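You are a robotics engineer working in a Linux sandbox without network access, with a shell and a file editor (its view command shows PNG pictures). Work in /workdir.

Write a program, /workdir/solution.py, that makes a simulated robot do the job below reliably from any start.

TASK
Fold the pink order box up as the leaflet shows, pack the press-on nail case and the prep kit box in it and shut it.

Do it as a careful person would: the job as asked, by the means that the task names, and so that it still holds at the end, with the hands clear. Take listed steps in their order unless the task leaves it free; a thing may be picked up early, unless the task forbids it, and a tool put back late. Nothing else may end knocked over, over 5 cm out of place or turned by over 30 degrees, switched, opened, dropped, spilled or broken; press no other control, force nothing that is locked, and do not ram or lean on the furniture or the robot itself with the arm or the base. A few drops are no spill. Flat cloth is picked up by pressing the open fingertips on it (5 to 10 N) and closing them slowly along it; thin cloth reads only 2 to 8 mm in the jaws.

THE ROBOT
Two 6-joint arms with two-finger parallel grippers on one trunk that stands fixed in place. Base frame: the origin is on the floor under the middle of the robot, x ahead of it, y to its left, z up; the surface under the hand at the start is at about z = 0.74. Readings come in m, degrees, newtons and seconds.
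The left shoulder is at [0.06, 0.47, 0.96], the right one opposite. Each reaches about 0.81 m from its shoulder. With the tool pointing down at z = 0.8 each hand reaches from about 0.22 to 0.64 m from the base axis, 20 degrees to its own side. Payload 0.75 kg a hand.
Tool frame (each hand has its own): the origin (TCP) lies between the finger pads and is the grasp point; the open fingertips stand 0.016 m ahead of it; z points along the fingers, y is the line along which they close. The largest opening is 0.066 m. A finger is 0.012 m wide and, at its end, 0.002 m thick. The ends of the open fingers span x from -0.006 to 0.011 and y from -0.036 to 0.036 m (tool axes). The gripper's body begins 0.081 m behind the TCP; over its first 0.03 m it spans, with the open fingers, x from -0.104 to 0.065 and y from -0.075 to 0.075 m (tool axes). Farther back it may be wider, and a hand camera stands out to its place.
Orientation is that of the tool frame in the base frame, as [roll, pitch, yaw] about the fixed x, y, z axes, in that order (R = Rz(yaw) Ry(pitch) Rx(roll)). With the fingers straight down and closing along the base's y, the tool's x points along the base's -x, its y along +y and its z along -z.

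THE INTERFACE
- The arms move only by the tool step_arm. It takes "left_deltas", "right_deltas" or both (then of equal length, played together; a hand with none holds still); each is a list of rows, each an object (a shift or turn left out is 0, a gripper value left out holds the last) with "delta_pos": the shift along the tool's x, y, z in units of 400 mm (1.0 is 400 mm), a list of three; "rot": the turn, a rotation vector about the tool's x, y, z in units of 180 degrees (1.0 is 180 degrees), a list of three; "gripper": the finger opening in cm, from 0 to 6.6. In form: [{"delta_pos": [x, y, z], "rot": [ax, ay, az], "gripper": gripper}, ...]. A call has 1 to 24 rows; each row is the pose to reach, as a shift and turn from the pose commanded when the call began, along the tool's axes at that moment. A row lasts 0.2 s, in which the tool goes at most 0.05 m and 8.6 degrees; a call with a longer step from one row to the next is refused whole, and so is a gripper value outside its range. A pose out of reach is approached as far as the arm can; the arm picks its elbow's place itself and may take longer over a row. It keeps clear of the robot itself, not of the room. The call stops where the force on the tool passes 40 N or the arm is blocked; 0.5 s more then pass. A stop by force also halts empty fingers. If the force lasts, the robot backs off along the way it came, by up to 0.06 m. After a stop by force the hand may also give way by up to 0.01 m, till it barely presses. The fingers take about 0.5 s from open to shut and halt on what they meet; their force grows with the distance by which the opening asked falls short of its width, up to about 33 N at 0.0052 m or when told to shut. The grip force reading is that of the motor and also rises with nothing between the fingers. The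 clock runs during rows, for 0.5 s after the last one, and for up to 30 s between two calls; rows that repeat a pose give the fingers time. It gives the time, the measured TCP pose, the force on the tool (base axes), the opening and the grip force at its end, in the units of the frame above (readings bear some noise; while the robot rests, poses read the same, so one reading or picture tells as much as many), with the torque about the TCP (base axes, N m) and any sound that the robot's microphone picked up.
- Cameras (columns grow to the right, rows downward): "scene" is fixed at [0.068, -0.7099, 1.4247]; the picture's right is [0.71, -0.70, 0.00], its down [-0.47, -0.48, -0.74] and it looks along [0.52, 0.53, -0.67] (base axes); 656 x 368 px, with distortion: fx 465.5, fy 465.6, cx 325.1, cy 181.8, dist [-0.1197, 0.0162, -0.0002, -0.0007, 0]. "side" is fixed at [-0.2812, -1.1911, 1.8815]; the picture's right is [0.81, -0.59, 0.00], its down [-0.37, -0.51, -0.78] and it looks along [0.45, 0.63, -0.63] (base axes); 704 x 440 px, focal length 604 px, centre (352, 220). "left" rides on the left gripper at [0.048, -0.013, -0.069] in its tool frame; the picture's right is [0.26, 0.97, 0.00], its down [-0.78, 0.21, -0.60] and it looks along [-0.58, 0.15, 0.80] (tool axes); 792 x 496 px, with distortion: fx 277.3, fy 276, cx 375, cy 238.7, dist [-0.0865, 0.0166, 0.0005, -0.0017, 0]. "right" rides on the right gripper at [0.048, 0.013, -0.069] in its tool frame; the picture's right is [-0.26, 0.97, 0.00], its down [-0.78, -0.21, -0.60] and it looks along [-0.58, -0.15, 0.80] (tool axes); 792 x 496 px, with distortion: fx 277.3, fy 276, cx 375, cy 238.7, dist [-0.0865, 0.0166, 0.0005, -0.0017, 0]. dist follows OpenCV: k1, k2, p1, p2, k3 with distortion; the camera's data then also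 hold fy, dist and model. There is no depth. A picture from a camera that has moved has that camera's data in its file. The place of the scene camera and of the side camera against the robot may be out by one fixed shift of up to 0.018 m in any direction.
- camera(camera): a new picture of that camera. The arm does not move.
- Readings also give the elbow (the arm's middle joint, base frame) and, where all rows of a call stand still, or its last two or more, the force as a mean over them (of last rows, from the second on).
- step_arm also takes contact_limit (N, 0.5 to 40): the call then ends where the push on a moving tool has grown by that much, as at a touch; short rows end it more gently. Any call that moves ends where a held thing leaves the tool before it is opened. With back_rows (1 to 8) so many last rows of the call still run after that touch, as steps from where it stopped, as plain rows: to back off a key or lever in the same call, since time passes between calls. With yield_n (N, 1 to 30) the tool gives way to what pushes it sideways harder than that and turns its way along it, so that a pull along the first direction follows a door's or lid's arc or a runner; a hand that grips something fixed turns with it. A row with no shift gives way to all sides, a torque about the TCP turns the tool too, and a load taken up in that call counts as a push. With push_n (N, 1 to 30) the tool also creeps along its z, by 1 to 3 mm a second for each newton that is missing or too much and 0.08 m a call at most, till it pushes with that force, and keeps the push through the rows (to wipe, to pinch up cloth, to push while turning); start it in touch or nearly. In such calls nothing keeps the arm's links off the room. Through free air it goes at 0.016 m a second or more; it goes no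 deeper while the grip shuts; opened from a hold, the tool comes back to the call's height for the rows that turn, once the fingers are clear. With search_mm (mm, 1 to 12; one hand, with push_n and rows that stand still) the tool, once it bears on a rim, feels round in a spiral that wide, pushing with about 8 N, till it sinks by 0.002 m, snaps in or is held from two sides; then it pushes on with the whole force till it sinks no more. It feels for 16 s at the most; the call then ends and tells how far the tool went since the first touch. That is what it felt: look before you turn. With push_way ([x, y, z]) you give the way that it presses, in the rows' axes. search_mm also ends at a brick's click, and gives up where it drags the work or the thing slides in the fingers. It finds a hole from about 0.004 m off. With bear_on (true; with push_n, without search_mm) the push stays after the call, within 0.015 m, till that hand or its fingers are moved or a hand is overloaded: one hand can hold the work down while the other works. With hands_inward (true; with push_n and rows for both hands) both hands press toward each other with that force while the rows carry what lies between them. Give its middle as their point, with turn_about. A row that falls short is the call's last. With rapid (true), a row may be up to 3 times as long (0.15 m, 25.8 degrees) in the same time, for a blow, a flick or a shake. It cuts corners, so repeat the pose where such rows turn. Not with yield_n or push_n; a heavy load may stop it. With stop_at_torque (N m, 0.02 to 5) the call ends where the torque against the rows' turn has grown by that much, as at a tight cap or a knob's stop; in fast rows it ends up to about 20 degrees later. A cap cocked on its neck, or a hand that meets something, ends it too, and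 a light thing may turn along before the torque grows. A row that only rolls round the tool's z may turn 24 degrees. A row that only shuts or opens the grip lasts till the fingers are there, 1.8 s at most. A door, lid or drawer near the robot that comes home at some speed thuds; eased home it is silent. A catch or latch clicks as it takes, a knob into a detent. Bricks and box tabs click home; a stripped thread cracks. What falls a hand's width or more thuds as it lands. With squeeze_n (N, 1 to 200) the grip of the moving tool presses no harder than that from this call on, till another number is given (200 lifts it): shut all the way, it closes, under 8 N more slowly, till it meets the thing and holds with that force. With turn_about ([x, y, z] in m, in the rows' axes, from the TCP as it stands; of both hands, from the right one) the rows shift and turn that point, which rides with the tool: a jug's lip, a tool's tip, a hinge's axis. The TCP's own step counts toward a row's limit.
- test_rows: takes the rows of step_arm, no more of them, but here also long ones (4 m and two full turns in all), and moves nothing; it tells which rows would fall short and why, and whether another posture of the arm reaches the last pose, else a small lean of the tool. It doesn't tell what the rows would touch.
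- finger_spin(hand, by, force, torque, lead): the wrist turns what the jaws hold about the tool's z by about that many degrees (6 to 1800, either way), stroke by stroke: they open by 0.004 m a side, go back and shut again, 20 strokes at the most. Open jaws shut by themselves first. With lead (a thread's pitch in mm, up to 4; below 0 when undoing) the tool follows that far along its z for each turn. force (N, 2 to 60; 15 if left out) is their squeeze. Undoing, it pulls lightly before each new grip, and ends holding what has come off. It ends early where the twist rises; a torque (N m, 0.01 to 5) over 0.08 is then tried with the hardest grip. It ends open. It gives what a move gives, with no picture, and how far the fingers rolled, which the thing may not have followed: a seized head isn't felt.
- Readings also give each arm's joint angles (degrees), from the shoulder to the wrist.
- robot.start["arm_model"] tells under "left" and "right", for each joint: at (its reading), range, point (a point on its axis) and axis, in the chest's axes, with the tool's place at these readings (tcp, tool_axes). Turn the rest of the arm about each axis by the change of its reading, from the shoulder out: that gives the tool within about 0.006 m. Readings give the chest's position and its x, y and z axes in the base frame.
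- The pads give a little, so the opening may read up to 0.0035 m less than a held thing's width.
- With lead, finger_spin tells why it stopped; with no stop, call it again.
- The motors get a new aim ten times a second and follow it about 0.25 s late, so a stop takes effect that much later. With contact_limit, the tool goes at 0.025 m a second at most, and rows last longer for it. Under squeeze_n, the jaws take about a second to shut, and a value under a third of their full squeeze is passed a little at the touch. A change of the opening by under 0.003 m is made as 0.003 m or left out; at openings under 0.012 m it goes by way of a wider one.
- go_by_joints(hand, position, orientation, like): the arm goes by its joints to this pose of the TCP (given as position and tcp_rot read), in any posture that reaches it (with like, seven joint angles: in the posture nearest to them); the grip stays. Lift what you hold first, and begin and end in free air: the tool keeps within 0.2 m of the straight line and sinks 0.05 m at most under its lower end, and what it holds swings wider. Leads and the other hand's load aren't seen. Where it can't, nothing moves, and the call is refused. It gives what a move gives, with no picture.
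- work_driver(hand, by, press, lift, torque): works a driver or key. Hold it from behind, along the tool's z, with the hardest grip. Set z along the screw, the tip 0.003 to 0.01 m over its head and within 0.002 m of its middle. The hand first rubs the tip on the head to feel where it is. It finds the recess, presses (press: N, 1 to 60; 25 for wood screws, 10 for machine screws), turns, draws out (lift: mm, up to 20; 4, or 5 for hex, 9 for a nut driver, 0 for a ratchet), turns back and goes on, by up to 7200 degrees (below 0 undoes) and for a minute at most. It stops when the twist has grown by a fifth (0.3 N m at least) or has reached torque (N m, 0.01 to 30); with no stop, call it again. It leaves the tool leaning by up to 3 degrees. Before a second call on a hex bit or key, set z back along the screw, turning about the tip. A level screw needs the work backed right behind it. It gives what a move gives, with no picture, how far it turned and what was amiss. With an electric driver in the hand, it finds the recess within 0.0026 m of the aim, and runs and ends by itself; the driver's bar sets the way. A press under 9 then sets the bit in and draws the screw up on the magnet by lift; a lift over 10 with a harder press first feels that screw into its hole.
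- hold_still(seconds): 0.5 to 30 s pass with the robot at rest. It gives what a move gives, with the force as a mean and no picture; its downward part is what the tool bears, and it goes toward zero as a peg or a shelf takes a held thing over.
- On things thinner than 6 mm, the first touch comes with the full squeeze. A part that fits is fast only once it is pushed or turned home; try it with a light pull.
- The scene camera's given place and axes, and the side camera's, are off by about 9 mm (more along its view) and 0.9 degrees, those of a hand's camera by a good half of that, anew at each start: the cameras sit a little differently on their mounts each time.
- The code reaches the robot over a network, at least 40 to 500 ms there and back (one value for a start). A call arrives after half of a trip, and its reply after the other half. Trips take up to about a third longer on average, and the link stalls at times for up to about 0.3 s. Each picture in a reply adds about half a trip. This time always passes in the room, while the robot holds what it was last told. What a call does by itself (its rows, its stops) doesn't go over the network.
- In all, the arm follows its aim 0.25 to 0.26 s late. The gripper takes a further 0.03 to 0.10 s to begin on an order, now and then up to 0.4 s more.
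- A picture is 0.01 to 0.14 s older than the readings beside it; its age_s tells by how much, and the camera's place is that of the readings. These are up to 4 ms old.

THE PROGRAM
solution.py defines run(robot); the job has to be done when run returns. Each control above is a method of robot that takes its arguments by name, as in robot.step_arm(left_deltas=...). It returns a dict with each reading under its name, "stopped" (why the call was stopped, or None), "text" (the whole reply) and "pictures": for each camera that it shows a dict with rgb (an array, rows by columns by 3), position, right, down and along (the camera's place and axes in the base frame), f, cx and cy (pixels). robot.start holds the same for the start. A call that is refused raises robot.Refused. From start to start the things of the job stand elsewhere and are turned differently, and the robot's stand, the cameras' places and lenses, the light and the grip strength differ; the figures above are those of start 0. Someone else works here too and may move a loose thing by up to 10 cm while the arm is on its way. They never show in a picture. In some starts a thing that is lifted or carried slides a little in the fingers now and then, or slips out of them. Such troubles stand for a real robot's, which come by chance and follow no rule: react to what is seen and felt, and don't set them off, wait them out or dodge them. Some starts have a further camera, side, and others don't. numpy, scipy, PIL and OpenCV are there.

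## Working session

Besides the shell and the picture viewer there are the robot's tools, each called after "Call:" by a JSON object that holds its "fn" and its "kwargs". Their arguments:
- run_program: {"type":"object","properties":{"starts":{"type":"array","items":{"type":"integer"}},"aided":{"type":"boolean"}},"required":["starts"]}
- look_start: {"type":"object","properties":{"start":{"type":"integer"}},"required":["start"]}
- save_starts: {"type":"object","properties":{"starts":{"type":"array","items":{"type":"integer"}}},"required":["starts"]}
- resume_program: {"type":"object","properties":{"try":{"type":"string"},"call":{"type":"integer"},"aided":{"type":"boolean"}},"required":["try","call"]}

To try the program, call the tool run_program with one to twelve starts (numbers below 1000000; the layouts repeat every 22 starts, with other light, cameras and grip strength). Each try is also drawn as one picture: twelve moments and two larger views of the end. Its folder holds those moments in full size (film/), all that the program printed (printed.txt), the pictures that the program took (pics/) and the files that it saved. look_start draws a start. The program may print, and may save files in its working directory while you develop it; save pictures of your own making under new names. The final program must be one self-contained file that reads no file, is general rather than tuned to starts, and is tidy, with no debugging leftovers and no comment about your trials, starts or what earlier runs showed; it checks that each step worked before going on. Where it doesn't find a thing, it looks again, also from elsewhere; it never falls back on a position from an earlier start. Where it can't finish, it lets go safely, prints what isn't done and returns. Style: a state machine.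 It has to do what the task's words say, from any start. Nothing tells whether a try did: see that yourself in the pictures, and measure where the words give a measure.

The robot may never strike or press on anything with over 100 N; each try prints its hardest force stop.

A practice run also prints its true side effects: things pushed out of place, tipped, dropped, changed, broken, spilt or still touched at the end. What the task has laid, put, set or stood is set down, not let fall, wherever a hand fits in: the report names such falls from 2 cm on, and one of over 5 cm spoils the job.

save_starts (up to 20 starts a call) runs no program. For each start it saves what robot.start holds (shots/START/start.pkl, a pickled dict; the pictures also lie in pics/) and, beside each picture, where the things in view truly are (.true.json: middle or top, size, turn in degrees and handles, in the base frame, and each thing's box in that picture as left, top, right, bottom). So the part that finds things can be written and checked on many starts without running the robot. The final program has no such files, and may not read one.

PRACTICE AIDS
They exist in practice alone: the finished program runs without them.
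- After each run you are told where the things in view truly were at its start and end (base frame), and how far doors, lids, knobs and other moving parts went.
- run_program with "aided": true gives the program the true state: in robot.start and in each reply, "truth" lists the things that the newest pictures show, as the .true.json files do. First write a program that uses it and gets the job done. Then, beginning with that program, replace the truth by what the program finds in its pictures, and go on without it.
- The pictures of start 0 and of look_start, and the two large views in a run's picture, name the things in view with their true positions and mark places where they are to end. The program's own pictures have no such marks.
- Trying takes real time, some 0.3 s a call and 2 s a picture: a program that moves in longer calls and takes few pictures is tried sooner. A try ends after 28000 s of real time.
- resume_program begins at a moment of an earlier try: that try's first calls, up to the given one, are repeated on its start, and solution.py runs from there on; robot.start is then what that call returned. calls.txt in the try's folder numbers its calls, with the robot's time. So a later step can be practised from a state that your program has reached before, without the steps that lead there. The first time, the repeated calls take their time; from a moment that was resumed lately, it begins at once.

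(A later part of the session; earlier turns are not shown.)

```bash
cd /workdir; cat src/c_things.py src/d_arms.py
```

```text
# ---------------------------------------------------------------- seeing the loose things

Kind = namedtuple("Kind", "name width length height top margin feature pattern grain threshold")


def case_pattern(x, y):
    """Ten crimson nails, shorter toward the ends of their row, on a lilac strip."""
    along = (x + 7) / (10.8 - 0.06 * np.abs(y))
    half_width = 4.2 * np.sqrt(np.clip(np.minimum(1 - np.maximum(along, 0) ** 1.6, 6 * (along + 1)), 0, 1))
    nails = (np.abs(wrap(y - 5.1, 10.2)) < half_width) & (np.abs(y) < 51)
    return nails + 0.25 * ((np.abs(x + 7) < 16.5) & (np.abs(y) < 52))


def kit_pattern(x, y):
    return 1.0 * ((np.abs(x) < 21) & (np.abs(y) < 45))


def board_pattern(x, y):
    """A bright rim inside a dark one."""
    outside = np.maximum(np.abs(x) - 77, np.abs(y) - 82)
    return -np.sign(outside) * np.clip(1.3 - np.abs(outside) / 8, 0, 1)


def local_contrast(view):
    brightness = np.log(np.maximum(view.light, 35))
    return np.clip(brightness - cv2.GaussianBlur(brightness, (0, 0), 6), -0.06, 0.06)


CASE = Kind("nail case", 52, 112, 15, 19, 0, lambda view: np.clip(view.pink, 0, 4), case_pattern, 0.4, 0.6)
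KIT = Kind("prep kit box", 42, 90, 16, 20, 8, lambda view: np.clip(-view.pink, -0.2, 1.2), kit_pattern, 0.2, 0.6)
BOARD = Kind("board", 160, 170, 6, 6, 8, local_contrast, board_pattern, 0.01, 0.3)


def likeness(image, pattern, grain):
    """Correlation of the pattern with each window of the image; contrast below the grain counts for little."""
    pattern = (pattern - pattern.mean()) / pattern.std() / pattern.size
    window = np.full_like(pattern, 1 / pattern.size)
    mean, square = (cv2.matchTemplate(layer, window, cv2.TM_CCORR) for layer in (image, image * image))
    return cv2.matchTemplate(image, pattern, cv2.TM_CCORR) / np.sqrt(np.maximum(square - mean ** 2, 0) + grain ** 2)


def match_thing(view, feature, kind, near, reach, cell, yaws):
    half = np.array([kind.width, kind.length]) / 2 + kind.margin
    x, y = np.meshgrid(*[np.arange(-int(size / cell) - 1 / 3, int(size / cell) + 0.5, 1 / 3) * cell for size in half])
    pattern = cv2.resize(kind.pattern(x, y).astype(np.float32), None, fx=1 / 3, fy=1 / 3, interpolation=cv2.INTER_AREA)
    grid = Grid(near, np.linalg.norm(half) + reach, cell)
    plan = view.plan(feature, grid, kind.top)
    matches = []
    for yaw in yaws:
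        turned = cv2.warpAffine(plan, cv2.getRotationMatrix2D((grid.middle, grid.middle), float(yaw), 1), grid.shape)
        score, move = grid.peak(likeness(turned, pattern, kind.grain))
        matches.append((score, flat_pose(*near[:2], yaw) @ shift(*move)))
    return max(matches, key=lambda match: match[0])


def find_thing(views, kind, near, reach):
    """The pose on the table of a thing that lies within reach of a point, or None."""
    matches = []
    for view in views:
        feature = kind.feature(view)
        _, rough = match_thing(view, feature, kind, near, reach, 2.5, np.arange(-90, 90, 4))
        yaws = yaw_of(rough) + np.add.outer([0, 180], np.arange(-4, 4.1, 1)).ravel()
        matches.append(match_thing(view, feature, kind, rough[:3, 3], 12, 1.0, yaws))
    score, place = max(matches, key=lambda match: match[0])
    return place if score > kind.threshold else None


# ---------------------------------------------------------------- the arms

FINGERTIP = np.array([3.5, 0.0, 16.0])      # midway between the fingertips, in the tool frame
WRIST = 200                                 # how far the wrist's centre lies behind the TCP
FINGERS_DOWN = np.diag([-1.0, 1.0, -1.0])
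WIDE_OPEN, FULL_SQUEEZE = 66, 200
NO_FORCE = np.zeros(3)
JOINTS = [0, 1, 3, 4, 5, 6]                 # the third joint of the readings never turns
STIFFNESS = np.array([200, 265, 240, 50, 140, 10]) * 1000.0     # N mm per radian
FRICTION = np.radians([0.18, 1.08, 0.53, 0.15, 0.3, 0.15])      # how far a joint trails its aim
DROOP = np.radians([0, -0.52, 0.08, 0, 0, 0])
LEEWAY = np.radians([0.08, 0.35, 0.2, 0, 0.1, 0])               # how far the last two may be adapted

# An arm's errors: joint zeros (6), sag (3), tool place (3), camera tilt (3), base tilt (3), base place (3).
USUAL_ERRORS = np.r_[np.zeros(6), np.radians([0.2, -0.7, -0.4]), np.zeros(12)]
ERROR_SPREAD = np.r_[np.radians([0.7, 0.7, 0.9, 1.2, 1.5, 3, 0.4, 0.7, 0.4]), 1.5, 1.5, 2,
                     np.radians([0.4] * 3 + [0.25] * 3), 2, 2, 2]


def tip(point, turn, finger=0.0):
    """The tool pose that puts a fingertip, so far along the tool's y from the middle, on the point."""
    return pose(turn, np.asarray(point, float) - turn @ (FINGERTIP + finger * Y))


def pressing(tool, force):
    return tool, -force * Z


def lean(hand, tilt, spin, heading=0):
    """Fingers down and tilted toward the other arm; the jaws close across that way at spin 0, along it at 90."""
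    return about(Z, heading - 90 * hand) @ about(Y, -tilt) @ FINGERS_DOWN @ about(Z, -hand * spin)


def tool_axes(fingers, camera_side):
    z = unit(fingers)
    x = unit(camera_side - z * (camera_side @ z))
    return np.column_stack([x, np.cross(z, x), z])


class Arm:
    """One arm: where its hand really is, and what to command so that it gets where it should."""

    def __init__(self, start, hand):
        self.name = NAME[hand]
        model = start["arm_model"][self.name]
        chest = pose(np.array(start["chest axes"]).T, np.array(start["chest position"]) * 1000 - TABLE_TOP)
        self.zero, self.limits = (np.radians(np.array(model[key])[JOINTS]) for key in ("at", "range"))
        self.centres = apply(chest, np.array([model["point"][joint] for joint in JOINTS]) * 1000)
        self.axes = unit(np.array([model["axis"][joint] for joint in JOINTS]) @ chest[:3, :3].T)
        self.tool = chest @ pose(Rotation.from_matrix(np.array(model["tool_axes"]).T).as_matrix(),
                                 np.array(model["tcp"]) * 1000)
        self.errors, self.friction, self.droop = USUAL_ERRORS, FRICTION, DROOP
        self.read(start)
        self.mount = inverse(self.reading) @ View(start["pictures"][self.name]).camera
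        self.command = self.wanted = self.reading
        self.grip = WIDE_OPEN
        self.planned, self.force, self.windup, self.trend = self.joints, NO_FORCE, np.zeros(6), np.zeros(6)

    def chain(self, joints):
        """The tool's pose by the maker's model, and the joints' axes and centres."""
        frame, axes, centres = np.eye(4), [], []
        for axis, centre, angle in zip(self.axes, self.centres, joints - self.zero):
            axes.append(frame[:3, :3] @ axis)
            centres.append(apply(frame, centre))
            frame = frame @ pivot(rotation(axis * angle), centre)
        return frame @ self.tool, np.array(axes), np.array(centres)

    def jacobian(self, joints, point=np.zeros(3)):
        tool, axes, centres = self.chain(joints)
        return np.vstack([np.cross(axes, apply(tool, point) - centres).T, axes.T])

    def read(self, reply):
        """Take in a reply; the joint angles are sharpened by the finer reading of the tool's pose."""
        turn = Rotation.from_euler("xyz", reply[self.name + "_tcp_rot"], degrees=True).as_matrix()
        self.reading = pose(turn, np.array(reply[self.name + "_position"]) * 1000 - TABLE_TOP)
        self.opening = reply[self.name + "_gripper_width"] * 1000
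        joints = np.radians(np.array(reply[self.name + "_joint angles"])[JOINTS])
        weights = np.array([10, 10, 10, 1500, 1500, 1500])
        slopes = np.vstack([self.jacobian(joints) * weights[:, None], 1000 * np.eye(6)])
        misses = np.r_[offset(self.chain(joints)[0], self.reading) * weights, np.zeros(6)]
        self.joints = joints + np.linalg.lstsq(slopes, misses, rcond=None)[0]

    def actual(self, joints, errors=None):
        """The true pose of the tool at these joint readings."""
        errors = self.errors if errors is None else errors
        tool, axes, centres = self.chain(joints)
        levers = [(centres[4] - centres[1]) / 400, (centres[4] - centres[2]) / 300, tool[:3, 2]]
        sag = np.zeros(6)
        sag[[1, 2, 4]] = errors[6:9] * np.cross(levers, axes[[1, 2, 4]])[:, 2]
        base = shift(*errors[18:21]) @ pivot(rotation(errors[15:18]), centres[1])
        return base @ self.chain(joints + errors[:6] + sag)[0] @ shift(*errors[9:12])

    def camera(self, joints, errors=None):
        errors = self.errors if errors is None else errors
        return self.actual(joints, errors) @ pivot(rotation(errors[12:15]), FINGERTIP) @ self.mount

    def solve(self, goal, joints):
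        for _ in range(40):
            miss = offset(self.actual(joints), goal) * [1, 1, 1, 500, 500, 500]
            if np.abs(miss).max() < 0.03:
                break
            slopes = self.jacobian(joints) * np.array([1, 1, 1, 500, 500, 500])[:, None]
            step = slopes.T @ np.linalg.solve(slopes @ slopes.T + 5 * np.eye(6), miss)
            joints = joints + step * min(1, 0.3 / np.abs(step).max())
        return joints, np.abs(miss).max()

    def allowed(self, joints, miss):
        inside = (joints > self.limits[:, 0] + 0.02) & (joints < self.limits[:, 1] - 0.02)
        if miss > 2 or not inside.all() or joints[2] < 0.3:
            raise Setback(f"the {self.name} arm cannot reach its place")
        return joints

    def posture(self, goal):
        """Joint angles for a pose far from the present one."""
        hanging = pose(FINGERS_DOWN, apply(goal, -WRIST * Z) - WRIST * Z)
        joints, miss = self.solve(goal, self.solve(hanging, self.zero)[0])
        return self.allowed(wrap(joints, 2 * np.pi), miss)

    def aim(self, goal, force):
        """The command under which the soft joints settle at the goal while the fingertip pushes with this force."""
        joints = self.allowed(*self.solve(goal, self.planned))
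        windup = self.jacobian(joints, FINGERTIP)[:3].T @ force / STIFFNESS
        self.trend = np.clip(self.trend + (joints + windup - self.planned - self.windup) / np.radians(0.08), -1, 1)
        self.planned, self.windup, self.force = joints, windup, force
        self.wanted = self.chain(joints + windup + self.trend * self.friction + self.droop)[0]
        return self.wanted

    def adapt(self, before):
        """After a move through free air, adapt friction and droop to how far each joint fell short."""
        telling = (np.abs(self.trend) > 0.99) & ((self.joints - before) * self.trend > np.radians(0.1))
        short = np.clip((self.planned - self.joints) * telling, -0.02, 0.02) / 4
        self.friction = np.clip(self.friction + short * self.trend, FRICTION - LEEWAY, FRICTION + LEEWAY)
        self.droop = np.clip(self.droop + short, DROOP - LEEWAY, DROOP + LEEWAY)

    def forget_plan(self):
        self.planned, self.force, self.windup, self.wanted = self.joints, NO_FORCE, np.zeros(6), self.command
        self.trend = np.clip(-self.droop / self.friction, -1, 1)

    def goal(self):
        return self.actual(self.planned)

    def hand(self):
        return self.actual(self.joints)


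class Rig:
    """Both arms and the cameras."""

    def __init__(self, robot):
        self.robot = robot
        self.arms = {hand: Arm(robot.start, hand) for hand in NAME}
        self.heard = ""

    def take_in(self, reply):
        for arm in self.arms.values():
            arm.read(reply)
        self.heard += str(reply.get("heard") or "")

    def wait(self, seconds):
        self.take_in(self.robot.hold_still(seconds=seconds))

    def view(self, hand, slack=(1.5, 0.4)):
        arm = self.arms[hand]
        picture = self.robot.camera(camera=arm.name)["pictures"][arm.name]
        return View(picture, slack).moved(arm.camera(arm.joints))

    def move(self, paths, grips=None, pace=25, rest=1, squeeze=None, carrying=False):
        """Play a list of poses, or of (pose, force) pairs, for each hand given; pace is in mm per row."""
        steps = {hand: self.subdivide(self.arms[hand], path, pace) for hand, path in paths.items()}
        rows = [{hand: self.arms[hand].command for hand in paths}]
        try:
            for index in range(max(map(len, steps.values())) + rest):
                row = {hand: self.arms[hand].aim(*own[min(index, len(own) - 1)]) for hand, own in steps.items()}
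                rows += self.bridge(rows[-1], row)
        except Setback:
            for hand in paths:
                self.arms[hand].forget_plan()
            raise
        grips = {hand: grip for hand, grip in (grips or {}).items() if grip is not None}
        for hand, grip in grips.items():
            self.arms[hand].grip = grip
        self.send(rows[1:], grips, {} if squeeze is None else {"squeeze_n": squeeze}, carrying)

    @staticmethod
    def subdivide(arm, path, pace):
        steps = [(arm.goal(), arm.force)]
        for waypoint in path:
            start, first_force = steps[-1]
            end, last_force = waypoint if isinstance(waypoint, tuple) else (waypoint, NO_FORCE)
            length, angle = apart(start, end)
            count = int(max(length / pace, angle / 6, np.linalg.norm(last_force - first_force) / 4) * 0.999) + 1
            steps += [(between(start, end, part), first_force + (last_force - first_force) * part)
                      for part in np.arange(1, count + 1) / count]
        return steps[1:]

    @staticmethod
    def bridge(first, last):
        """Rows that lead from one row to another in steps that the robot accepts."""
        count = int(max(np.max(np.divide(apart(first[hand], last[hand]), (47, 8.2))) for hand in last)) + 1
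        return [{hand: between(first[hand], last[hand], part) for hand in last}
                for part in np.arange(1, count + 1) / count]

    def send(self, rows, grips, options, carrying):
        interruptions = 0
        while rows:
            call = {NAME[hand] + "_deltas": [self.delta(hand, row[hand], grips.get(hand)) for row in rows[:24]]
                    for hand in rows[0]}
            reply = self.robot.step_arm(**call, **options)
            self.take_in(reply)
            if any("out of reach" in key for key in reply):
                self.resume_control()
                raise Setback("an arm fell short of its place")
            if not reply["stopped"]:
                for hand, command in rows[:24][-1].items():
                    self.arms[hand].command = command
                rows = rows[24:]
                continue

            # A stop sets the commands of both arms to where they stand.
            for arm in self.arms.values():
                arm.command = arm.reading
            interruptions += 1
            stop = re.search(r"row (\d+).*held thing", reply["stopped"])
            if carrying or not stop or interruptions > 4:
                for arm in self.arms.values():
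                    arm.forget_plan()
                raise Setback(reply["stopped"])
            still = {hand: arm.wanted for hand, arm in self.arms.items()}
            rows = [{**still, **row} for row in rows[int(stop.group(1)) - 1:]]
            rows[:1] = self.bridge({hand: arm.command for hand, arm in self.arms.items()}, rows[0])

    def resume_control(self):
        """Command each arm outright to where it stands, when it is not known what it was last told."""
        for arm in self.arms.values():
            arm.command = arm.reading
            try:
                self.take_in(self.robot.go_by_joints(
                    hand=arm.name, position=((arm.command[:3, 3] + TABLE_TOP) / 1000).tolist(),
                    orientation=Rotation.from_matrix(arm.command[:3, :3]).as_euler("xyz", degrees=True).tolist(),
                    like=np.insert(np.degrees(arm.joints), 2, 0).tolist()))
            except self.robot.Refused as reason:
                print(f"The {arm.name} arm goes on from its reading: {reason}")
            arm.forget_plan()

    def delta(self, hand, command, grip):
        step = inverse(self.arms[hand].command) @ command
        row = {"delta_pos": (step[:3, 3] / 400).tolist(), "rot": (rotvec(step[:3, :3]) / np.pi).tolist()}
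        return row if grip is None else {**row, "gripper": float(grip) / 10}

    def travel(self, goals, height, grips=None):
        """Lift each hand to the height, swing it over by its joints and lower it to its goal."""
        def raised(tool):
            return shift(z=max(height - apply(tool, FINGERTIP)[2], 0)) @ tool

        pressing = {hand: self.arms[hand].goal() for hand in goals if self.arms[hand].force.any()}
        if pressing:    # jaws that open while they press would drag the card along
            self.move({hand: [tool, shift(z=20) @ tool] for hand, tool in pressing.items()}, rest=0)
        paths = {}
        for hand, goal in goals.items():
            arm = self.arms[hand]
            first = arm.allowed(*arm.solve(raised(arm.goal()), arm.planned))
            last = arm.posture(raised(goal))
            length, angle = apart(arm.actual(first), arm.actual(last))
            count = int(max(length / 38, angle / 7.5, np.degrees(np.abs(last - first).max()) / 10)) + 2
            paths[hand] = [raised(arm.actual(joints)) for joints in np.linspace(first, last, count)] + [goal]
        before = {hand: self.arms[hand].joints for hand in goals}
        self.move(paths, grips, pace=42, rest=2)
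        for hand in goals:
            self.arms[hand].adapt(before[hand])

    def press(self, touches, force, height):
        """Set the shut fingers down at these poses with this force; return the poses where they came to bear."""
        self.travel({hand: shift(z=20) @ tool for hand, tool in touches.items()}, height, dict.fromkeys(touches, 0))
        self.move({hand: [tool, pressing(tool, force)] for hand, tool in touches.items()}, pace=8)
        misses = {hand: (self.arms[hand].hand() - tool)[2, 3] for hand, tool in touches.items()}
        if max(map(abs, misses.values())) > 9:
            raise Setback("the fingers do not bear where they should")
        if max(map(abs, misses.values())) > 2.5:
            touches = {hand: shift(z=misses[hand]) @ tool for hand, tool in touches.items()}
            self.move({hand: [pressing(tool, force)] for hand, tool in touches.items()})
        return touches


class Calibration:
    """Learns the arms' errors from hand camera pictures of the flat blank."""

    def __init__(self, rig):
        self.rig = rig
        self.mounts = {hand: [] for hand in NAME}
        self.sightings = []
        self.lay = 0            # counts the places where the blank has lain

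    def count(self, hand):
        return sum(sighting[0] == hand for sighting in self.sightings)

    def sight(self, hand, blank):
        """Take one more picture into account, and return the blank where it now seems to lie."""
        arm, known = self.rig.arms[hand], self.count(hand) >= 2
        view = self.rig.view(hand, (10, 3))
        mount, clarity = camera_mount(view, arm.mount, arm.opening)
        if clarity > 0.6:
            self.mounts[hand].append(mount[:3, 3])
            arm.mount = pose(mount[:3, :3], np.median(self.mounts[hand], 0))
        view = view.moved(arm.camera(arm.joints))
        fit = resect(view, blank)
        if fit is None:
            return blank
        camera = inverse(blank.place) @ fit.views[0].camera
        if apart(view.camera @ inverse(camera), blank.place)[0] > (20 if known else 70):
            self.lay += 1
        doubt = np.linalg.inv(fit.certainty[-6:, -6:] + 1e-6 * np.eye(6)) + np.diag([0.5 ** 2] * 3 + [0.002 ** 2] * 3)
        self.sightings.append((hand, arm.joints, camera, np.linalg.inv(np.linalg.cholesky(doubt)), self.lay))
        return blank.changed(place=self.adjust()[self.lay])

    def adjust(self):
        """Fit the errors of both arms, and the places where the blank has lain, to all sightings."""
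        arms, lays = self.rig.arms, {}
        for hand, joints, camera, _, lay in self.sightings:
            guess = arms[hand].camera(joints) @ inverse(camera)
            lays[lay] = *guess[:2, 3], yaw_of(guess)

        def unpack(values):
            errors = dict(zip(arms, USUAL_ERRORS + values[:42].reshape(2, 21) * ERROR_SPREAD))
            return errors, {lay: flat_pose(*row) for lay, row in zip(lays, values[42:].reshape(-1, 3))}

        def misses(values):
            errors, places = unpack(values)
            return np.concatenate([values[:42]] + [
                weights @ offset(places[lay] @ camera, arms[hand].camera(joints, errors[hand]))
                for hand, joints, camera, weights, lay in self.sightings])

        start = [(arm.errors - USUAL_ERRORS) / ERROR_SPREAD for arm in arms.values()] + list(lays.values())
        errors, places = unpack(least_squares(misses, np.concatenate(start), method="lm", max_nfev=200).x)
        for hand, arm in arms.items():
            arm.errors = errors[hand]
        return places
```

```bash
cd /workdir; sed -n 1,360p src/e_job.py
```

```text
# ---------------------------------------------------------------- the job

class State(Enum):
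    SURVEY = "find the blank"
    CLEAR_TABLE = "slide the board aside"
    FETCH_BLANK = "slide the blank between the arms"
    SIDES = "fold the sides up"
    EARS = "fold the ears in"
    FRONT_WALL = "fold the front wall up"
    INNER_WALL = "fold the inner wall down and lock it"
    BACK_WALL = "fold the back wall up and crease the flap"
    WINGS = "fold the lid's wings in"
    PACK = "pack the nail case and the prep kit box"
    SHUT = "shut the lid"
    TIDY = "slide the board back"
    DONE = "done"


# Where the box is worked on: the lid points ahead when both hands work at its sides, and to
# the right when one works at its front and one at its back.
AHEAD, ACROSS, SHUTTING = flat_pose(318, 0, 0), flat_pose(347, -20, -90), flat_pose(315, -112, -90)
TURNING = flat_pose(352, -10, -35)
BOARD_ASIDE = 290
SEARCH_POINTS = [(370, 150), (340, 300), (440, 20), (290, 20), (470, 230), (270, 170)]
SLOTS = {CASE: (-19, 16), KIT: (31, -6)}        # place along u in the box, and the hand's tilt there
MOST_VISITS = 12


def front_angles(wall, over):
    return {"front wall": wall, "wall top": over / 2, "inner wall": over / 2}


def front_bend(box):
    return box.angles["wall top"] + box.angles["inner wall"]


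def back_angles(wall, lid=0, flap=0):
    return {"back wall": wall, "lid": lid, "flap": flap}


class Job:
    """The state machine. Each state checks what the last look showed, acts, looks again and names the next state."""

    def __init__(self, robot):
        self.rig = Rig(robot)
        self.calibration = Calibration(self.rig)
        self.state = State.SURVEY
        self.visits = Counter()
        self.box = Box(flat_pose(380, -100, 0))
        self.spans = {}         # hinges that were worked on since the last look, and where they may stand
        self.places = {}        # where the board and the loose things were last seen
        self.board_home = None
        self.packed = set()
        self.load = None
        self.overbend = {"side": 148, "ear": 147, "wing": 156}

    def run(self):
        try:
            while self.state is not State.DONE:
                self.step()
            print("The box is folded, packed and shut.")
        except GiveUp as reason:
            self.back_off()
            states = list(State)
            print(f"Stopped: {reason}. Not done:", "; ".join(s.value for s in states[states.index(self.state):-1]))

    def step(self):
        self.visits[self.state] += 1
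        if self.visits[self.state] > MOST_VISITS:
            raise GiveUp("too many tries")
        try:
            if self.spans:
                self.look()
            self.state = getattr(self, self.state.name.lower())()
        except Setback as reason:
            print(f"Setback while trying to {self.state.value}: {reason}")
            self.back_off()

    # ------------------------------------------------------------ moving, in the box frame

    def lean(self, hand, tilt, spin=90):
        return lean(hand, tilt, spin, -90 * round(yaw_of(self.box.place) / 90))

    def on_table(self, waypoint):
        tool, force = waypoint if isinstance(waypoint, tuple) else (waypoint, NO_FORCE)
        return self.box.place @ tool, self.box.place[:3, :3] @ force

    def move(self, hand, path, grip=None, other=None, **style):
        """Move a hand along a path and, if one is given, the other hand along its own."""
        paths = {hand: path, -hand: other} if other else {hand: path}
        self.rig.move({key: list(map(self.on_table, own)) for key, own in paths.items()},
                      {hand: grip}, **style)

    def clear_height(self):
        return max(height_of(self.box) + 40, 75)

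    def reach(self, hand, goal, grip=None):
        self.rig.travel({hand: self.box.place @ goal}, self.clear_height(), {hand: grip})

    def goal(self, hand):
        return inverse(self.box.place) @ self.rig.arms[hand].goal()

    def fingertip(self, hand, finger=0.0):
        return apply(inverse(self.box.place) @ self.rig.arms[hand].hand(), FINGERTIP + finger * Y)

    def pinch(self, hand, squeeze, widths):
        arm = self.rig.arms[hand]
        self.move(hand, [self.goal(hand)], grip=0, rest=6, squeeze=squeeze)
        if arm.opening > widths[1]:     # the jaws may be late
            self.rig.wait(2)
        if not widths[0] <= arm.opening <= widths[1]:
            raise Setback(f"the {arm.name} hand holds {arm.opening:.1f} mm")

    def let_go(self, hand, opening, distance=60):
        here = self.goal(hand)
        self.move(hand, [here], grip=opening, rest=3)
        self.move(hand, [here @ shift(z=-distance)], rest=0)

    def hold_down(self, hand, u, v, tilt=20, spin=150, force=13):
        """Press the shut fingers on the card so that it stays while the other hand works."""
        touch = tip((u, v, 3.5 + 4.8 * sin(tilt)), self.lean(hand, tilt, spin))
        self.rig.press({hand: self.box.place @ touch}, force, self.clear_height())

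    def retire(self, *hands, place=None):
        """Take the hands to where they are out of the way and their cameras see the box."""
        place = self.box.place if place is None else place
        x, y, _ = place[:3, 3] + 35 * place[0, 0] * X
        height = max(170, self.clear_height() + 10) + 25 * (self.visits[self.state] > 5)
        goals = {hand: tip((x, y + 150 * hand, height), lean(hand, 45, 165)) for hand in hands}
        goals = {hand: goal for hand, goal in goals.items() if apart(goal, self.rig.arms[hand].goal())[0] > 25}
        if goals:
            self.rig.travel(goals, self.clear_height(), dict.fromkeys(goals, WIDE_OPEN))

    def back_off(self):
        """Set down what is carried, loosen both grips and only then draw the hands back."""
        low = {hand: arm for hand, arm in self.rig.arms.items()
               if self.load or apply(arm.hand(), FINGERTIP)[2] < self.clear_height()}
        for arm in self.rig.arms.values():
            arm.forget_plan()
        try:
            if self.load:
                self.set_down()
            if low:
                grips = {hand: min(arm.opening + 14, WIDE_OPEN) for hand, arm in low.items() if arm.opening > arm.grip + 1}
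                self.rig.move({hand: [arm.goal()] for hand, arm in low.items()}, grips, rest=4)
            for hand, arm in low.items():
                self.rig.move({hand: [shift(z=4) @ arm.goal(), shift(z=4) @ arm.goal() @ shift(z=-60)]}, rest=0)
        except Setback as reason:
            print(f"Setback while backing off: {reason}")
        self.load = None

    # ------------------------------------------------------------ looking

    def expect(self, angles, low=None, high=None):
        """Note where hinges that are about to be worked should come to rest."""
        for name, angle in angles.items():
            before = self.box.angles[name]
            self.spans[name] = (min(before, angle) - 10 if low is None else low,
                                max(before, angle) + 15 if high is None else high)
        self.box = self.box.changed(angles)

    def look(self):
        self.retire(LEFT, RIGHT)
        seen = recognise_box([self.rig.view(hand) for hand in NAME], self.box, self.spans)
        if seen is None:
            raise Setback("the box cannot be made out")
        self.box, self.spans = seen, {}

    def spot(self, kind, distance):
        """Look at a thing from above with the left hand's camera; search for it if it is not where it was."""
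        arm = self.rig.arms[LEFT]
        near, elsewhere = self.places.get(kind), iter(SEARCH_POINTS)
        for _ in range(len(SEARCH_POINTS) + 3):
            searching = near is None
            near = flat_pose(*next(elsewhere, SEARCH_POINTS[0]), 0) if searching else near
            turn = about(Z, wrap(yaw_of(near), 90 if kind is BOARD else 180) / 2) @ lean(LEFT, 0, 0)
            eye = arm.mount[:3, 3]
            sight = eye + unit(FINGERTIP + 14 * X - eye) * (330 if searching else distance)
            self.rig.travel({LEFT: pose(turn, near[:3, 3] + kind.top * Z - turn @ sight)},
                            self.clear_height(), {LEFT: WIDE_OPEN})
            views = [self.rig.view(LEFT)]
            seen = find_thing(views, kind, near[:3, 3], 150)
            if seen is not None and not searching and apart(seen, near)[0] < 20:
                self.places[kind] = seen
                for thing in set(SLOTS) - self.packed if kind is BOARD else ():
                    self.places[thing] = find_thing(views, thing, seen[:3, 3], 160)
                return seen
            near = seen
        raise Setback(f"the {kind.name} is not to be seen")

    def sight_blank(self, viewpoints):
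        """Look at the flat blank with both hands from these (u, v, z, tilt, spin), mirrored for the right hand."""
        for u, v, z, tilt, spin in viewpoints:
            goals = {hand: self.box.place @ tip((u, v * hand, z), lean(hand, tilt, spin)) for hand in NAME}
            self.rig.travel(goals, 75, dict.fromkeys(NAME, WIDE_OPEN))
            for hand in NAME:
                self.box = self.calibration.sight(hand, self.box)

    # ------------------------------------------------------------ making room

    def survey(self):
        if self.visits[self.state] == 1:
            pictures = self.rig.robot.start["pictures"]
        else:
            pictures = {name: self.rig.robot.camera(camera=name)["pictures"][name]
                        for name in ("scene", "left", "right")}
        views = [View(picture) for picture in pictures.values()]
        self.box = locate_box(views, self.box, 260, 30)
        for kind in SLOTS:
            self.places[kind] = find_thing(views, kind, np.array(SEARCH_POINTS[0]), 220)
        self.sight_blank([(-30, 190, 170, 45, 165), (-40, 190, 150, 35, 90)])
        if min(map(self.calibration.count, NAME)) < 2:
            raise Setback("the blank is not seen by both hands")
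        seen = [place[:2, 3] for place in self.places.values() if place is not None]
        self.places[BOARD] = flat_pose(*np.mean(seen, 0), 0) if seen else None
        return State.CLEAR_TABLE

    def slide(self, touches, motion):
        """Press shut fingers on a flat thing and take it through this motion in the table frame."""
        def dragging(start):
            end = motion @ start
            force = 3 * unit((end - start)[:3, 3]) - 9 * Z
            return [(start, force), (end, force), pressing(end, 9)]

        touches = self.rig.press(touches, 9, self.clear_height())
        self.rig.move({hand: dragging(start) for hand, start in touches.items()}, pace=12)

    def slide_board(self, goal):
        """Slide the board by the spot that is farthest from its rim and from what lies on it."""
        board = self.places[BOARD]
        things = {kind: self.places[kind] for kind in set(SLOTS) - self.packed if self.places[kind] is not None}
        spots = np.array([(x, y, 7) for x in range(-68, 69, 4) for y in range(-68, 69, 4)], float)
        room = 82 - np.abs(spots[:, :2]).max(1)
        spots = apply(board, spots)
        for kind, place in things.items():
            beyond = np.abs(apply(inverse(place), spots)[:, :2]) - np.array([kind.width, kind.length]) / 2
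            room = np.minimum(room, np.linalg.norm(np.maximum(beyond, 0), axis=1) - 8)
        motion = shift(*(goal - board[:2, 3]))
        leading = (spots - board[:3, 3]) @ unit(motion[:3, 3])
        self.slide({LEFT: tip(spots[np.argmax(np.minimum(room, 40) + 0.03 * leading)], lean(LEFT, 0, 0))}, motion)
        self.places.update({kind: motion @ place for kind, place in {**things, BOARD: board}.items()})

    def clear_table(self):
        board = self.spot(BOARD, 320)
        if self.board_home is None:
            self.box = self.calibration.sight(LEFT, self.box)
            board = self.spot(BOARD, 320)
            self.board_home = board[:2, 3]
        if board[1, 3] > BOARD_ASIDE - 20:
            return State.FETCH_BLANK
        self.slide_board((board[0, 3], BOARD_ASIDE + 5))
        return State.CLEAR_TABLE

    def fetch_blank(self):
        """The right hand drags the blank near; it takes both hands to turn it straight."""
        place = self.box.place
        x, y, yaw = *(place - AHEAD)[:2, 3], yaw_of(place)
        if abs(x) > 8 or abs(y) > 20 or abs(yaw) > 4:
            if np.hypot(x, y) > 100:
                touches = {RIGHT: tip(apply(place, (33, 0, 5)), lean(RIGHT, 15, 150))}
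            else:
                touches = {hand: place @ tip((20, 72 * hand, 5), lean(hand, 18, 150)) for hand in NAME}
            self.slide(touches, between(place, AHEAD, 1.1) @ inverse(place))      # the fingers creep by a tenth
            self.box = self.box.changed(place=AHEAD)
            self.calibration.lay += 1
            self.sight_blank([(35, 150, 170, 45, 165)])
            return State.FETCH_BLANK
        self.sight_blank([(20, 95, 150, 10, 90), (-20, 80, 55, 40, 90), (0, 125, 55, 30, 10), (60, 140, 32, 40, 90)])
        return State.SIDES

    # ------------------------------------------------------------ folding

    def lift_side(self, hand, push):
        """Push a fingertip against a flat side's cut edge and lift it by friction, till the crease keeps it up."""
        def at(point):
            return tip(point, self.lean(hand, 10), 15 * hand)

        def lifted(angle, push):
            point = bearing + card_point({name: angle}, name, 0, 144 * hand) - card_point({}, name, 0, 144 * hand)
            return at(point), push * (inward * cos(angle) - Z * sin(angle))

        name, edge, inward = NAME[hand] + " side", 144 * hand * Y, -hand * Y
        self.reach(hand, at(edge - 12 * inward + 16 * Z), grip=30)
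        self.move(hand, [at(edge - 9 * inward + 8 * Z), at(edge - 8 * inward - 2 * Z)], pace=4)
        floor = max(self.fingertip(hand, 15 * hand)[2], 1)
        touch = at(edge + 1.5 * inward + (floor - 1.5) * Z)
        self.move(hand, [touch, (touch, push * inward)], pace=4)
        depth = (self.fingertip(hand, 15 * hand) - edge) @ inward
        if depth > 3 + push / 2:
            raise Setback("the fingertip missed the card's edge")
        bearing = edge + depth * inward + floor * Z
        self.move(hand, [lifted(angle, push) for angle in np.linspace(0, 32, 9)], pace=3)
        self.move(hand, [lifted(32, 0), shift(*-18 * inward) @ lifted(32, 0)[0]], pace=6, rest=0)
        return floor

    def arc(self, hand, hinge, radius, angle, opening, tilt=45):
        """The trailing fingertip on a circle about a hinge that runs along u at the table's level."""
        point = (hinge[0], hand * (hinge[1] + radius * cos(angle)), 1.8 + radius * sin(angle))
        return tip(point, self.lean(hand, tilt), hand * opening / 2)

    def bend_over(self, hand, hinge, radius, opening, end, dwell):
        """Push a raised panel far past upright, so that it stands upright once it has sprung back."""
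        def at(angle, radius=radius):
            return self.arc(hand, hinge, radius, angle, opening, np.interp(angle, (60, 150), (36, 45)))

        self.move(hand, [at(angle) for angle in np.linspace(65, end, 9)])
        self.rig.wait(dwell)
        self.move(hand, [at(angle) for angle in np.linspace(end, 62, 7)] + [at(52, 95)], rest=0)

    def learn_overbend(self, kind, name, wanted):
        """From where a crease has come to rest, correct how far such creases are to be bent."""
        if self.box.angles[name] > wanted - 25:
            self.overbend[kind] = np.clip(self.overbend[kind] + (wanted - self.box.angles[name]) / 0.6, 130, 164)

    def sides(self):
        hand = next((hand for hand in (RIGHT, LEFT) if self.box.angles[NAME[hand] + " side"] < 86), None)
        if hand is None:
            return State.EARS
        name, hinge = NAME[hand] + " side", (0, 85.5)
        angle = self.box.angles[name]
        push = 15 + min(self.visits[self.state] // 2, 3)
        self.retire(hand)
        self.hold_down(-hand, 0, -14 * hand, tilt=18, force=push + 2)
        self.expect({name: 88}, low=-2)
        self.expect({NAME[hand] + ear: -22 for ear in (" front ear", " back ear")})
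        if angle > 45:
            self.reach(hand, self.arc(hand, hinge, 46.5, angle - 25, 30, 36), grip=30)
        else:
            floor = 1.8
            if angle < 9:
                floor = self.lift_side(hand, push)
            else:
                self.reach(hand, self.arc(hand, hinge, 75, 15, 30, 28), grip=30)
            under = [(70, 12, 28), (66, 1, 32), (58, 1, 32), (51, 2, 32)] + [(47, a, 32) for a in (12, 25, 37, 50)]
            self.move(hand, [shift(z=floor - 1.8) @ self.arc(hand, hinge, radius, a, 30, tilt)
                             for radius, a, tilt in under], pace=6, rest=0)
        self.bend_over(hand, hinge, 46.5, 30, self.overbend["side"], 20)
        self.look()
        self.learn_overbend("side", name, 88.5)
        return State.SIDES

    def carry(self, hand, places):
        """Slide the pinched box through these places."""
        grip = self.goal(hand)
        path = [between(first, last, part) @ shift(z=3) @ grip
                for first, last in zip([self.box.place] + places, places) for part in np.linspace(0, 1, 13)[1:]]
        self.spans.setdefault("lid", (self.box.angles["lid"],) * 2)
        try:
            self.rig.move({hand: path + [places[-1] @ grip]}, carrying=True)
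        finally:
            carried = self.rig.arms[hand].goal() @ inverse(grip)
            self.box = self.box.changed(place=flat_pose(*carried[:2, 3], yaw_of(carried)))

    def grip_side(self):
        upward = panel_frames(self.box.angles)["right side"][:3, :3] @ -Y
        self.retire(LEFT)
        self.reach(RIGHT, tip(self.box.point("right side", 0, -120.5), tool_axes(-upward, -X)), grip=25)
        self.pinch(RIGHT, 15, (0.8, 6))
```

```bash
cd /workdir; sed -n 360,700p src/e_job.py
```

```text
        self.pinch(RIGHT, 15, (0.8, 6))
        return self.goal(RIGHT)

    def turn_by_side(self):
        """Turn the box so that its front lies at the left hand; the way keeps its ears off the robot's stand."""
        if apart(self.box.place, ACROSS)[0] > 45 or apart(self.box.place, ACROSS)[1] > 12:
            self.grip_side()
            self.carry(RIGHT, [TURNING, ACROSS] if yaw_of(self.box.place) > -30 else [ACROSS])
            self.let_go(RIGHT, 25)
            self.look()
            return True
        return False

    def ears(self):
        ears = [(hand, side, NAME[side] + (" front ear" if hand == LEFT else " back ear"))
                for hand in (LEFT, RIGHT) for side in NAME]
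        ears = [ear for ear in ears if self.box.angles[ear[2]] < 68]
        if not ears:
            return State.FRONT_WALL
        if self.turn_by_side():
            return State.EARS
        hand = ears[0][0]
        self.retire(hand)
        self.hold_down(-hand, 155 * hand, 0)
        for _, side, name in [ear for ear in ears if ear[0] == hand]:
            self.fold_ear(hand, side, name)
        self.look()
        self.learn_overbend("ear", ears[0][2], 83)
        return State.EARS

    def fold_ear(self, hand, side, name):
        """Pinch an ear from above and swing it in; the hand stands so that its wrist has room for the swing."""
        def at(angle):
            frame = panel_frames({**self.box.angles, name: angle})[name]
            turn = panel_frames({**self.box.angles, name: max(angle, 0)})[name][:3, :3]
            outward, upward = turn @ X * -hand, turn @ Y * side
            return tip(apply(frame, (-107.3 * hand, 118.5 * side, HALF_CARD)),
                       tool_axes(outward * sin(8) - upward * cos(8), outward * side))

        start, end = self.box.angles[name], self.overbend["ear"]
        self.reach(hand, at(start), grip=30)
        self.expect({name: 83}, low=-35)
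        self.pinch(hand, 12, (0.8, 7))
        self.move(hand, [at(angle) for angle in np.linspace(start, end, 16)[1:]])
        self.rig.wait(5)
        self.move(hand, [at(angle) for angle in np.linspace(end, 85, 6)], rest=0)
        self.let_go(hand, 25)

    def at_front(self, u, z, tilt=0, opening=0):
        """The left hand's outer fingertip, or with no opening the middle of its jaws, before the front wall."""
        return tip((u, 0, z), lean(LEFT, tilt, 90, 90), opening / 2)

    def front_wall(self):
        """Bend the front wall up and its top and inner wall over, far enough for the jaws to take all three."""
        def under(wall, over):
            u, _, z = card_point(front_angles(wall, over), "inner wall", -172.3, 0, -HALF_CARD)
            return self.at_front(u, z, 45, 30)

        wall = self.box.angles["front wall"]
        if wall > 28 and front_bend(self.box) > 25:
            return State.INNER_WALL
        if self.turn_by_side():
            return State.FRONT_WALL
        u, _, z = self.box.point("inner wall", -186, 0)
        entry = self.at_front(u + 14, max(z - 20, 4.5), 48, 64)
        self.retire(LEFT)
        self.expect(front_angles(42, 45), low=-2)
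        grip = self.grip_side() if z < 22 else None     # with the box lifted, a finger fits under the front
        if grip is not None:
            self.move(RIGHT, [shift(z=26) @ grip], carrying=True)
        self.reach(LEFT, shift(-45, 0, 5) @ entry, grip=64)
        self.move(LEFT, [shift(-25) @ entry, entry], pace=10)
        if grip is not None:
            self.move(RIGHT, [grip], pace=12)
            self.let_go(RIGHT, 25)
        self.hold_down(RIGHT, 33, 0, tilt=15, spin=135, force=14)
        rising = [under(angle, 6 + angle / 6) for angle in np.linspace(max(wall, 18), 90, 6)]
        self.move(LEFT, rising[:1], grip=30, rest=0)
        self.move(LEFT, rising + [under(90, over) for over in (35, 50, 65, 80, 92, 100)], pace=12)
        self.rig.wait(3)
        self.move(LEFT, [under(*angles) for angles in ((90, 80), (80, 60), (60, 50), (45, 45), (35, 35))]
                  + [self.at_front(-150, 80, 45, 30)], rest=0)
        self.look()
        return State.FRONT_WALL

    def gather_front(self):
        """Take the front wall between the jaws and draw the inner wall down against it."""
        self.retire(LEFT)
        self.hold_down(RIGHT, 105, 0, force=14)
        self.reach(LEFT, self.at_front(-175, 27, 55, 66), grip=66)
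        self.expect(front_angles(90, 180), low=5, high=105)
        self.expect({NAME[side] + " front ear": 90 for side in NAME})
        gathering = [(66, (-110, 30, 55), (-85, 36, 55), (-70, 38, 55)), (60, (-70, 38, 40)), (53, (-70, 38, 25)),
                     (47, (-70, 38, 12), (-70, 34, 0)), (40, (-70, 24, 0)), (35, (-70, 6, 0)),
                     (27, (-69.5, 6, 0)), (20, (-69, 7, 0)), (9, (-68, 7, 0))]
        for opening, *places in gathering:
            self.move(LEFT, [self.at_front(*place, opening) for place in places],
                      grip=opening * (opening > 12), pace=8, rest=2, squeeze=FULL_SQUEEZE)

    def inner_wall(self):
        """Slide a light pinch down the double wall till its tabs click into the floor, and press it home."""
        folded = self.box.angles["front wall"] > 82 and front_bend(self.box) > 168
        if folded and "click" in self.rig.heard:
            return State.BACK_WALL
        if folded:
            self.reach(LEFT, self.at_front(-63.3, 19), grip=30)
        else:
            self.gather_front()
        for _ in range(3):
            for squeeze in (FULL_SQUEEZE, 5):
                self.pinch(LEFT, squeeze, (5, 13))
            self.move(LEFT, [pressing(self.goal(LEFT), 7), pressing(self.at_front(-63.3, 8), 7)], pace=2, rest=3)
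            self.move(LEFT, [pressing(self.goal(LEFT), 3)], grip=24, rest=5)
            self.move(LEFT, [self.at_front(-63.3, z) for z in (9, 21)], pace=6, squeeze=FULL_SQUEEZE)
            if "click" in self.rig.heard:
                break
        self.move(LEFT, [self.at_front(-63.3, 80)], rest=0)
        if "click" in self.rig.heard:
            top = self.rig.press({LEFT: self.box.place @ tip((-62.5, 0, 60), self.lean(LEFT, 0, 0))}, 8, 85)[LEFT]
            self.rig.move({LEFT: [pressing(top, 23)]}, rest=5)
        self.look()
        return State.INNER_WALL

    def grip_front(self, z):
        self.reach(LEFT, self.at_front(-63.3, z), grip=35)
        self.pinch(LEFT, FULL_SQUEEZE, (5, 13))
        return self.goal(LEFT)

    def turn_by_front(self, place):
        if apart(self.box.place, place)[0] > 30 or apart(self.box.place, place)[1] > 10:
            self.retire(RIGHT, place=min(place, self.box.place, key=lambda frame: frame[1, 3]))
            self.grip_front(28)
            self.carry(LEFT, [place])
            self.let_go(LEFT, 30)
            self.look()
            return True
        return False

    def back_wall(self):
        """Take the flap between the fingers, and by it raise the back wall and then bend the flap."""
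        def at(wall, lid, flap, depth=24):
            point = card_point(back_angles(wall, lid, flap), "flap", 294.5 - depth, 0)
            return tip(point, self.lean(RIGHT, min(90 - wall - lid - flap, 65)))

        wall, lid, flap = map(self.box.angles.get, back_angles(0))
        if flap > 42 and self.box.point("lid", 200, 0)[2] > 14:
            return State.WINGS
        if self.turn_by_front(ACROSS):
            return State.BACK_WALL
        lift = 50 * (self.box.point("flap", 270, 0)[2] < 45)     # with the box lifted, a finger fits under the flap
        grip = self.grip_front(22)
        self.move(LEFT, [shift(z=lift) @ grip], carrying=True)
        self.reach(RIGHT, shift(z=0.9 * lift) @ at(wall, lid, flap, -30), grip=60)
        self.move(RIGHT, [shift(z=0.9 * lift) @ at(wall, lid, flap)])
        if lift:
            wall, lid, flap = max(wall, 14), 0, max(flap, 11)
            self.move(RIGHT, [shift(z=15) @ self.goal(RIGHT), at(wall, lid, flap)], other=[grip])
        self.move(LEFT, [pressing(grip, 8)], rest=0)
        self.expect(back_angles(15, 0, 55), low=-5, high=75)
        self.pinch(RIGHT, 12, (0.8, 7))
        self.move(RIGHT, [at(angle, 3, flap * (angle < 20)) for angle in np.linspace(wall, 98, 14)[1:]])
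        self.rig.wait(2)
        self.move(RIGHT, [at(angle, 3, 0) for angle in np.linspace(98, 22, 10)]
                  + [at(max(2, 22 - angle / 2.5), 0, angle) for angle in np.linspace(0, 100, 13)[1:]])
        self.rig.wait(1)
        self.move(RIGHT, [at(wall, 0, flap) for wall, flap in np.linspace((2, 100), (16, 56), 6)], rest=0)
        self.let_go(RIGHT, 50, 50)
        self.let_go(LEFT, 30)
        self.look()
        return State.BACK_WALL

    def wings(self):
        """Put a finger under a wing while the lid stands off the table, hold the lid down and bend the wing over."""
        def on_lid(wall, above=0):
            point = card_point(back_angles(wall), "lid", 170, -20 * hand, 4 + above)
            return tip(point, about(Z, -20 * hand) @ self.lean(-hand, 25, 150))

        if self.turn_by_front(AHEAD):
            return State.WINGS
        hand = next((hand for hand in NAME if self.box.angles[NAME[hand] + " wing"] < 89), None)
        if hand is None:
            return State.PACK
        name, hinge = NAME[hand] + " wing", (200, 81.5)
        angle, height = self.box.angles[name], self.box.point("lid", 200, 0)[2]
        wall = np.degrees(np.arcsin(height / 135))
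        beside = self.arc(hand, hinge, 40, 18, 60)
        entry = shift(z=np.clip(height - 32, -8, 40)) @ beside
        self.retire(hand)
        self.reach(-hand, on_lid(wall, 15), grip=0)
        flatten = [on_lid(angle) for angle in np.linspace(wall, 0, 5)] + [pressing(on_lid(0), 13)]
        self.expect({name: 92}, low=-5)
        if angle < 40:
            self.reach(hand, shift(y=50 * hand) @ entry, grip=60)
            self.move(hand, [entry])
            self.move(-hand, flatten, other=[beside], pace=8)
            self.move(hand, [self.arc(hand, hinge, 39, 30, 60), self.arc(hand, hinge, 38, 45, 60)], pace=6, rest=0)
            self.move(hand, [self.arc(hand, hinge, 38, 55, 34)], grip=34, rest=0)
        else:
            self.move(-hand, flatten, pace=8)
            self.reach(hand, self.arc(hand, hinge, 38, angle - 30, 34, 36), grip=34)
        self.bend_over(hand, hinge, 38, 34, self.overbend["wing"], 15)
        self.move(hand, [self.arc(hand, hinge, 170, 62, 34)], rest=0)
        self.move(-hand, [on_lid(angle) for angle in np.linspace(0, wall + 3, 5)], pace=12, rest=0)
        self.look()
        self.learn_overbend("wing", name, 93)
        return State.WINGS

    # ------------------------------------------------------------ packing

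    def pack(self):
        kind = next((kind for kind in SLOTS if kind not in self.packed), None)
        if kind is None:
            return State.SHUT
        self.retire(RIGHT)
        place = self.spot(kind, 200)
        u, v, _ = apply(inverse(self.box.place), place[:3, 3])
        inside = abs(u) < 60 and abs(v) < 80
        if inside and abs(u - SLOTS[kind][0]) < 10 + 3 * self.visits[self.state]:
            self.packed.add(kind)
            return State.PACK
        on_board = np.abs(place - self.places[BOARD])[:2, 3].max() < 85
        self.pick(kind, place, 6 if on_board else 2.5 * inside, -0.8 * u * inside)
        self.put_in(kind)
        return State.PACK

    def pick(self, kind, place, ground, tilt):
        turn = about(Z, wrap(yaw_of(place) + 45, 180) - 45) @ about(Y, tilt) @ lean(LEFT, 0, 0)
        grasp = tip(place[:3, 3] + Z * (ground + 5 + kind.width / 2 * sin(abs(tilt))), turn)
        self.rig.travel({LEFT: grasp @ shift(z=-35)}, self.clear_height(), {LEFT: min(kind.width + 18, WIDE_OPEN)})
        self.rig.move({LEFT: [grasp]}, pace=12, rest=2)
        if (self.rig.arms[LEFT].hand() - grasp)[2, 3] > 6:
            raise Setback(f"a finger stands on the {kind.name}")
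        self.pinch(LEFT, 7, (kind.width - 5, kind.width + 4))
        self.load = kind

    def put_in(self, kind):
        u, tilt = SLOTS[kind]
        rest = tip((u, 0, 8.5 + kind.width / 2 * sin(abs(tilt))), about(Y, tilt) @ lean(LEFT, 0, 0))
        above = shift(tilt, 0, 72) @ rest
        here = self.goal(LEFT)
        self.places[kind] = self.box.place @ shift(u)
        self.move(LEFT, [shift(z=(above - here)[2, 3]) @ here, above], rest=0, carrying=True)
        self.move(LEFT, [between(rest, above, 0.4), rest], pace=12, carrying=True)
        self.move(LEFT, [rest], grip=kind.width + 5, rest=3)
        self.load = None
        self.move(LEFT, [between(rest, above, 0.45), shift(z=15) @ above], pace=15, rest=0)

    def set_down(self):
        """Lower what the left hand carries until it rests on something."""
        arm = self.rig.arms[LEFT]
        while arm.opening > 30 and apply(arm.goal(), FINGERTIP)[2] > 9 and (arm.hand() - arm.goal())[2, 3] < 5:
            self.rig.move({LEFT: [shift(z=-5) @ arm.goal()]})

    # ------------------------------------------------------------ shutting

    def shut(self):
        angles = self.box.angles
        if angles["back wall"] + angles["lid"] > 170:
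            return State.TIDY
        if self.turn_by_front(SHUTTING):
            return State.SHUT
        self.raise_lid()
        self.tuck_flap()
        self.look()
        return State.SHUT

    def straddle(self, lid, gap=1.0):
        """The right hand's leading fingertip on the lid, and its trailing one behind the back wall."""
        point = card_point(back_angles(89.5, lid), "lid", 178.7, 0, -HALF_CARD)
        tilt = min(62, np.degrees(np.arccos((68 + gap - point[0]) / 63.1)))
        return tip(point, self.lean(RIGHT, tilt), 31.6)

    def raise_lid(self):
        """Raise the back wall, and bend the lid most of the way over while the left hand stops the box."""
        def behind(wall, u, tilt=58, off=4.0, finger=0.0):
            return tip(card_point(back_angles(wall), "lid", u, 0, -off), self.lean(RIGHT, tilt), finger)

        wall = self.box.angles["back wall"] + self.box.angles["lid"] / 2
        grip = self.grip_front(30)
        self.move(LEFT, [pressing(grip, 8)], rest=0)
        self.reach(RIGHT, behind(max(wall - 3, 9), 280, 55), grip=0)
        self.expect(back_angles(88, 89, 88), low=0, high=100)
        self.move(RIGHT, [behind(max(wall - 3, 9), 246, 55)]
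                  + [behind(angle, np.interp(angle, (wall, 45), (236, 227))) for angle in np.linspace(wall, 95, 12)])
        self.rig.wait(2)
        self.move(RIGHT, [behind(89.5, u, 62, HALF_CARD, -1) for u in (224, 178.7)], pace=10)
        for opening in (20, 42, 64):
            self.move(RIGHT, [behind(89.5, 178.7, 62, HALF_CARD, opening / 2 - 0.4)], grip=opening)
        self.move(RIGHT, [self.straddle(lid) for lid in (4, 9, 14, 19)], pace=6)
        self.move(LEFT, [self.at_front(-68, 30, 0, 24)], grip=24, rest=2)
        self.move(LEFT, [self.at_front(-68, z, tilt, 24) for z, tilt in ((36, 15), (46, 40), (49, 62))])
        self.move(RIGHT, [self.straddle(lid) for lid in np.linspace(25, 58, 6)], pace=8)

    def tuck_flap(self):
        """Push the flap in behind the front wall as the lid comes down, and press the lid home."""
        def on_flap(lid, flap, off=0):
            return tip(card_point(back_angles(89.5, lid, flap), "flap", 275.9, 0, -3 - off), self.lean(LEFT, 55))

        self.move(LEFT, [self.at_front(-105, 55, 60, 24), self.at_front(-125, 75, 55)], rest=0)
        self.move(LEFT, [self.at_front(-112, 110, 55), on_flap(57, 52, 14), on_flap(57, 52, 2)], grip=0)
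        for lid, flap in ((58, 68), (59, 80), (60, 92), (62, 102), (65, 106), (72, 104)):
            self.move(RIGHT, [self.straddle(lid)], other=[on_flap(lid, flap)], pace=6)
        self.move(RIGHT, [self.straddle(73)], other=[on_flap(73, 90, 6)], pace=6)
        self.move(LEFT, [self.at_front(-90, 85, 55), self.at_front(-190, 110, 35)], rest=0)
        home = self.straddle(90, 3)
        self.move(RIGHT, [self.straddle(lid, 3) for lid in (80, 86)] + [home, pressing(home, 10)], pace=4)
        self.rig.wait(3)
        self.move(RIGHT, [home, shift(4, 0, 10) @ home, shift(30, 0, 70) @ home], pace=15, rest=0)

    def tidy(self):
        """Slide the board back to where it lay, or as near to that as the box allows."""
        self.retire(RIGHT)
        goal = np.maximum(self.board_home, (0, self.box.place[1, 3] + 67 + 97))
        board = self.spot(BOARD, 320)
        if np.linalg.norm(board[:2, 3] - goal) < 15:
            self.look()
            return State.DONE if self.box.angles["back wall"] + self.box.angles["lid"] > 170 else State.SHUT
        self.slide_board(goal)
        return State.TIDY


def run(robot):
    Job(robot).run()
```

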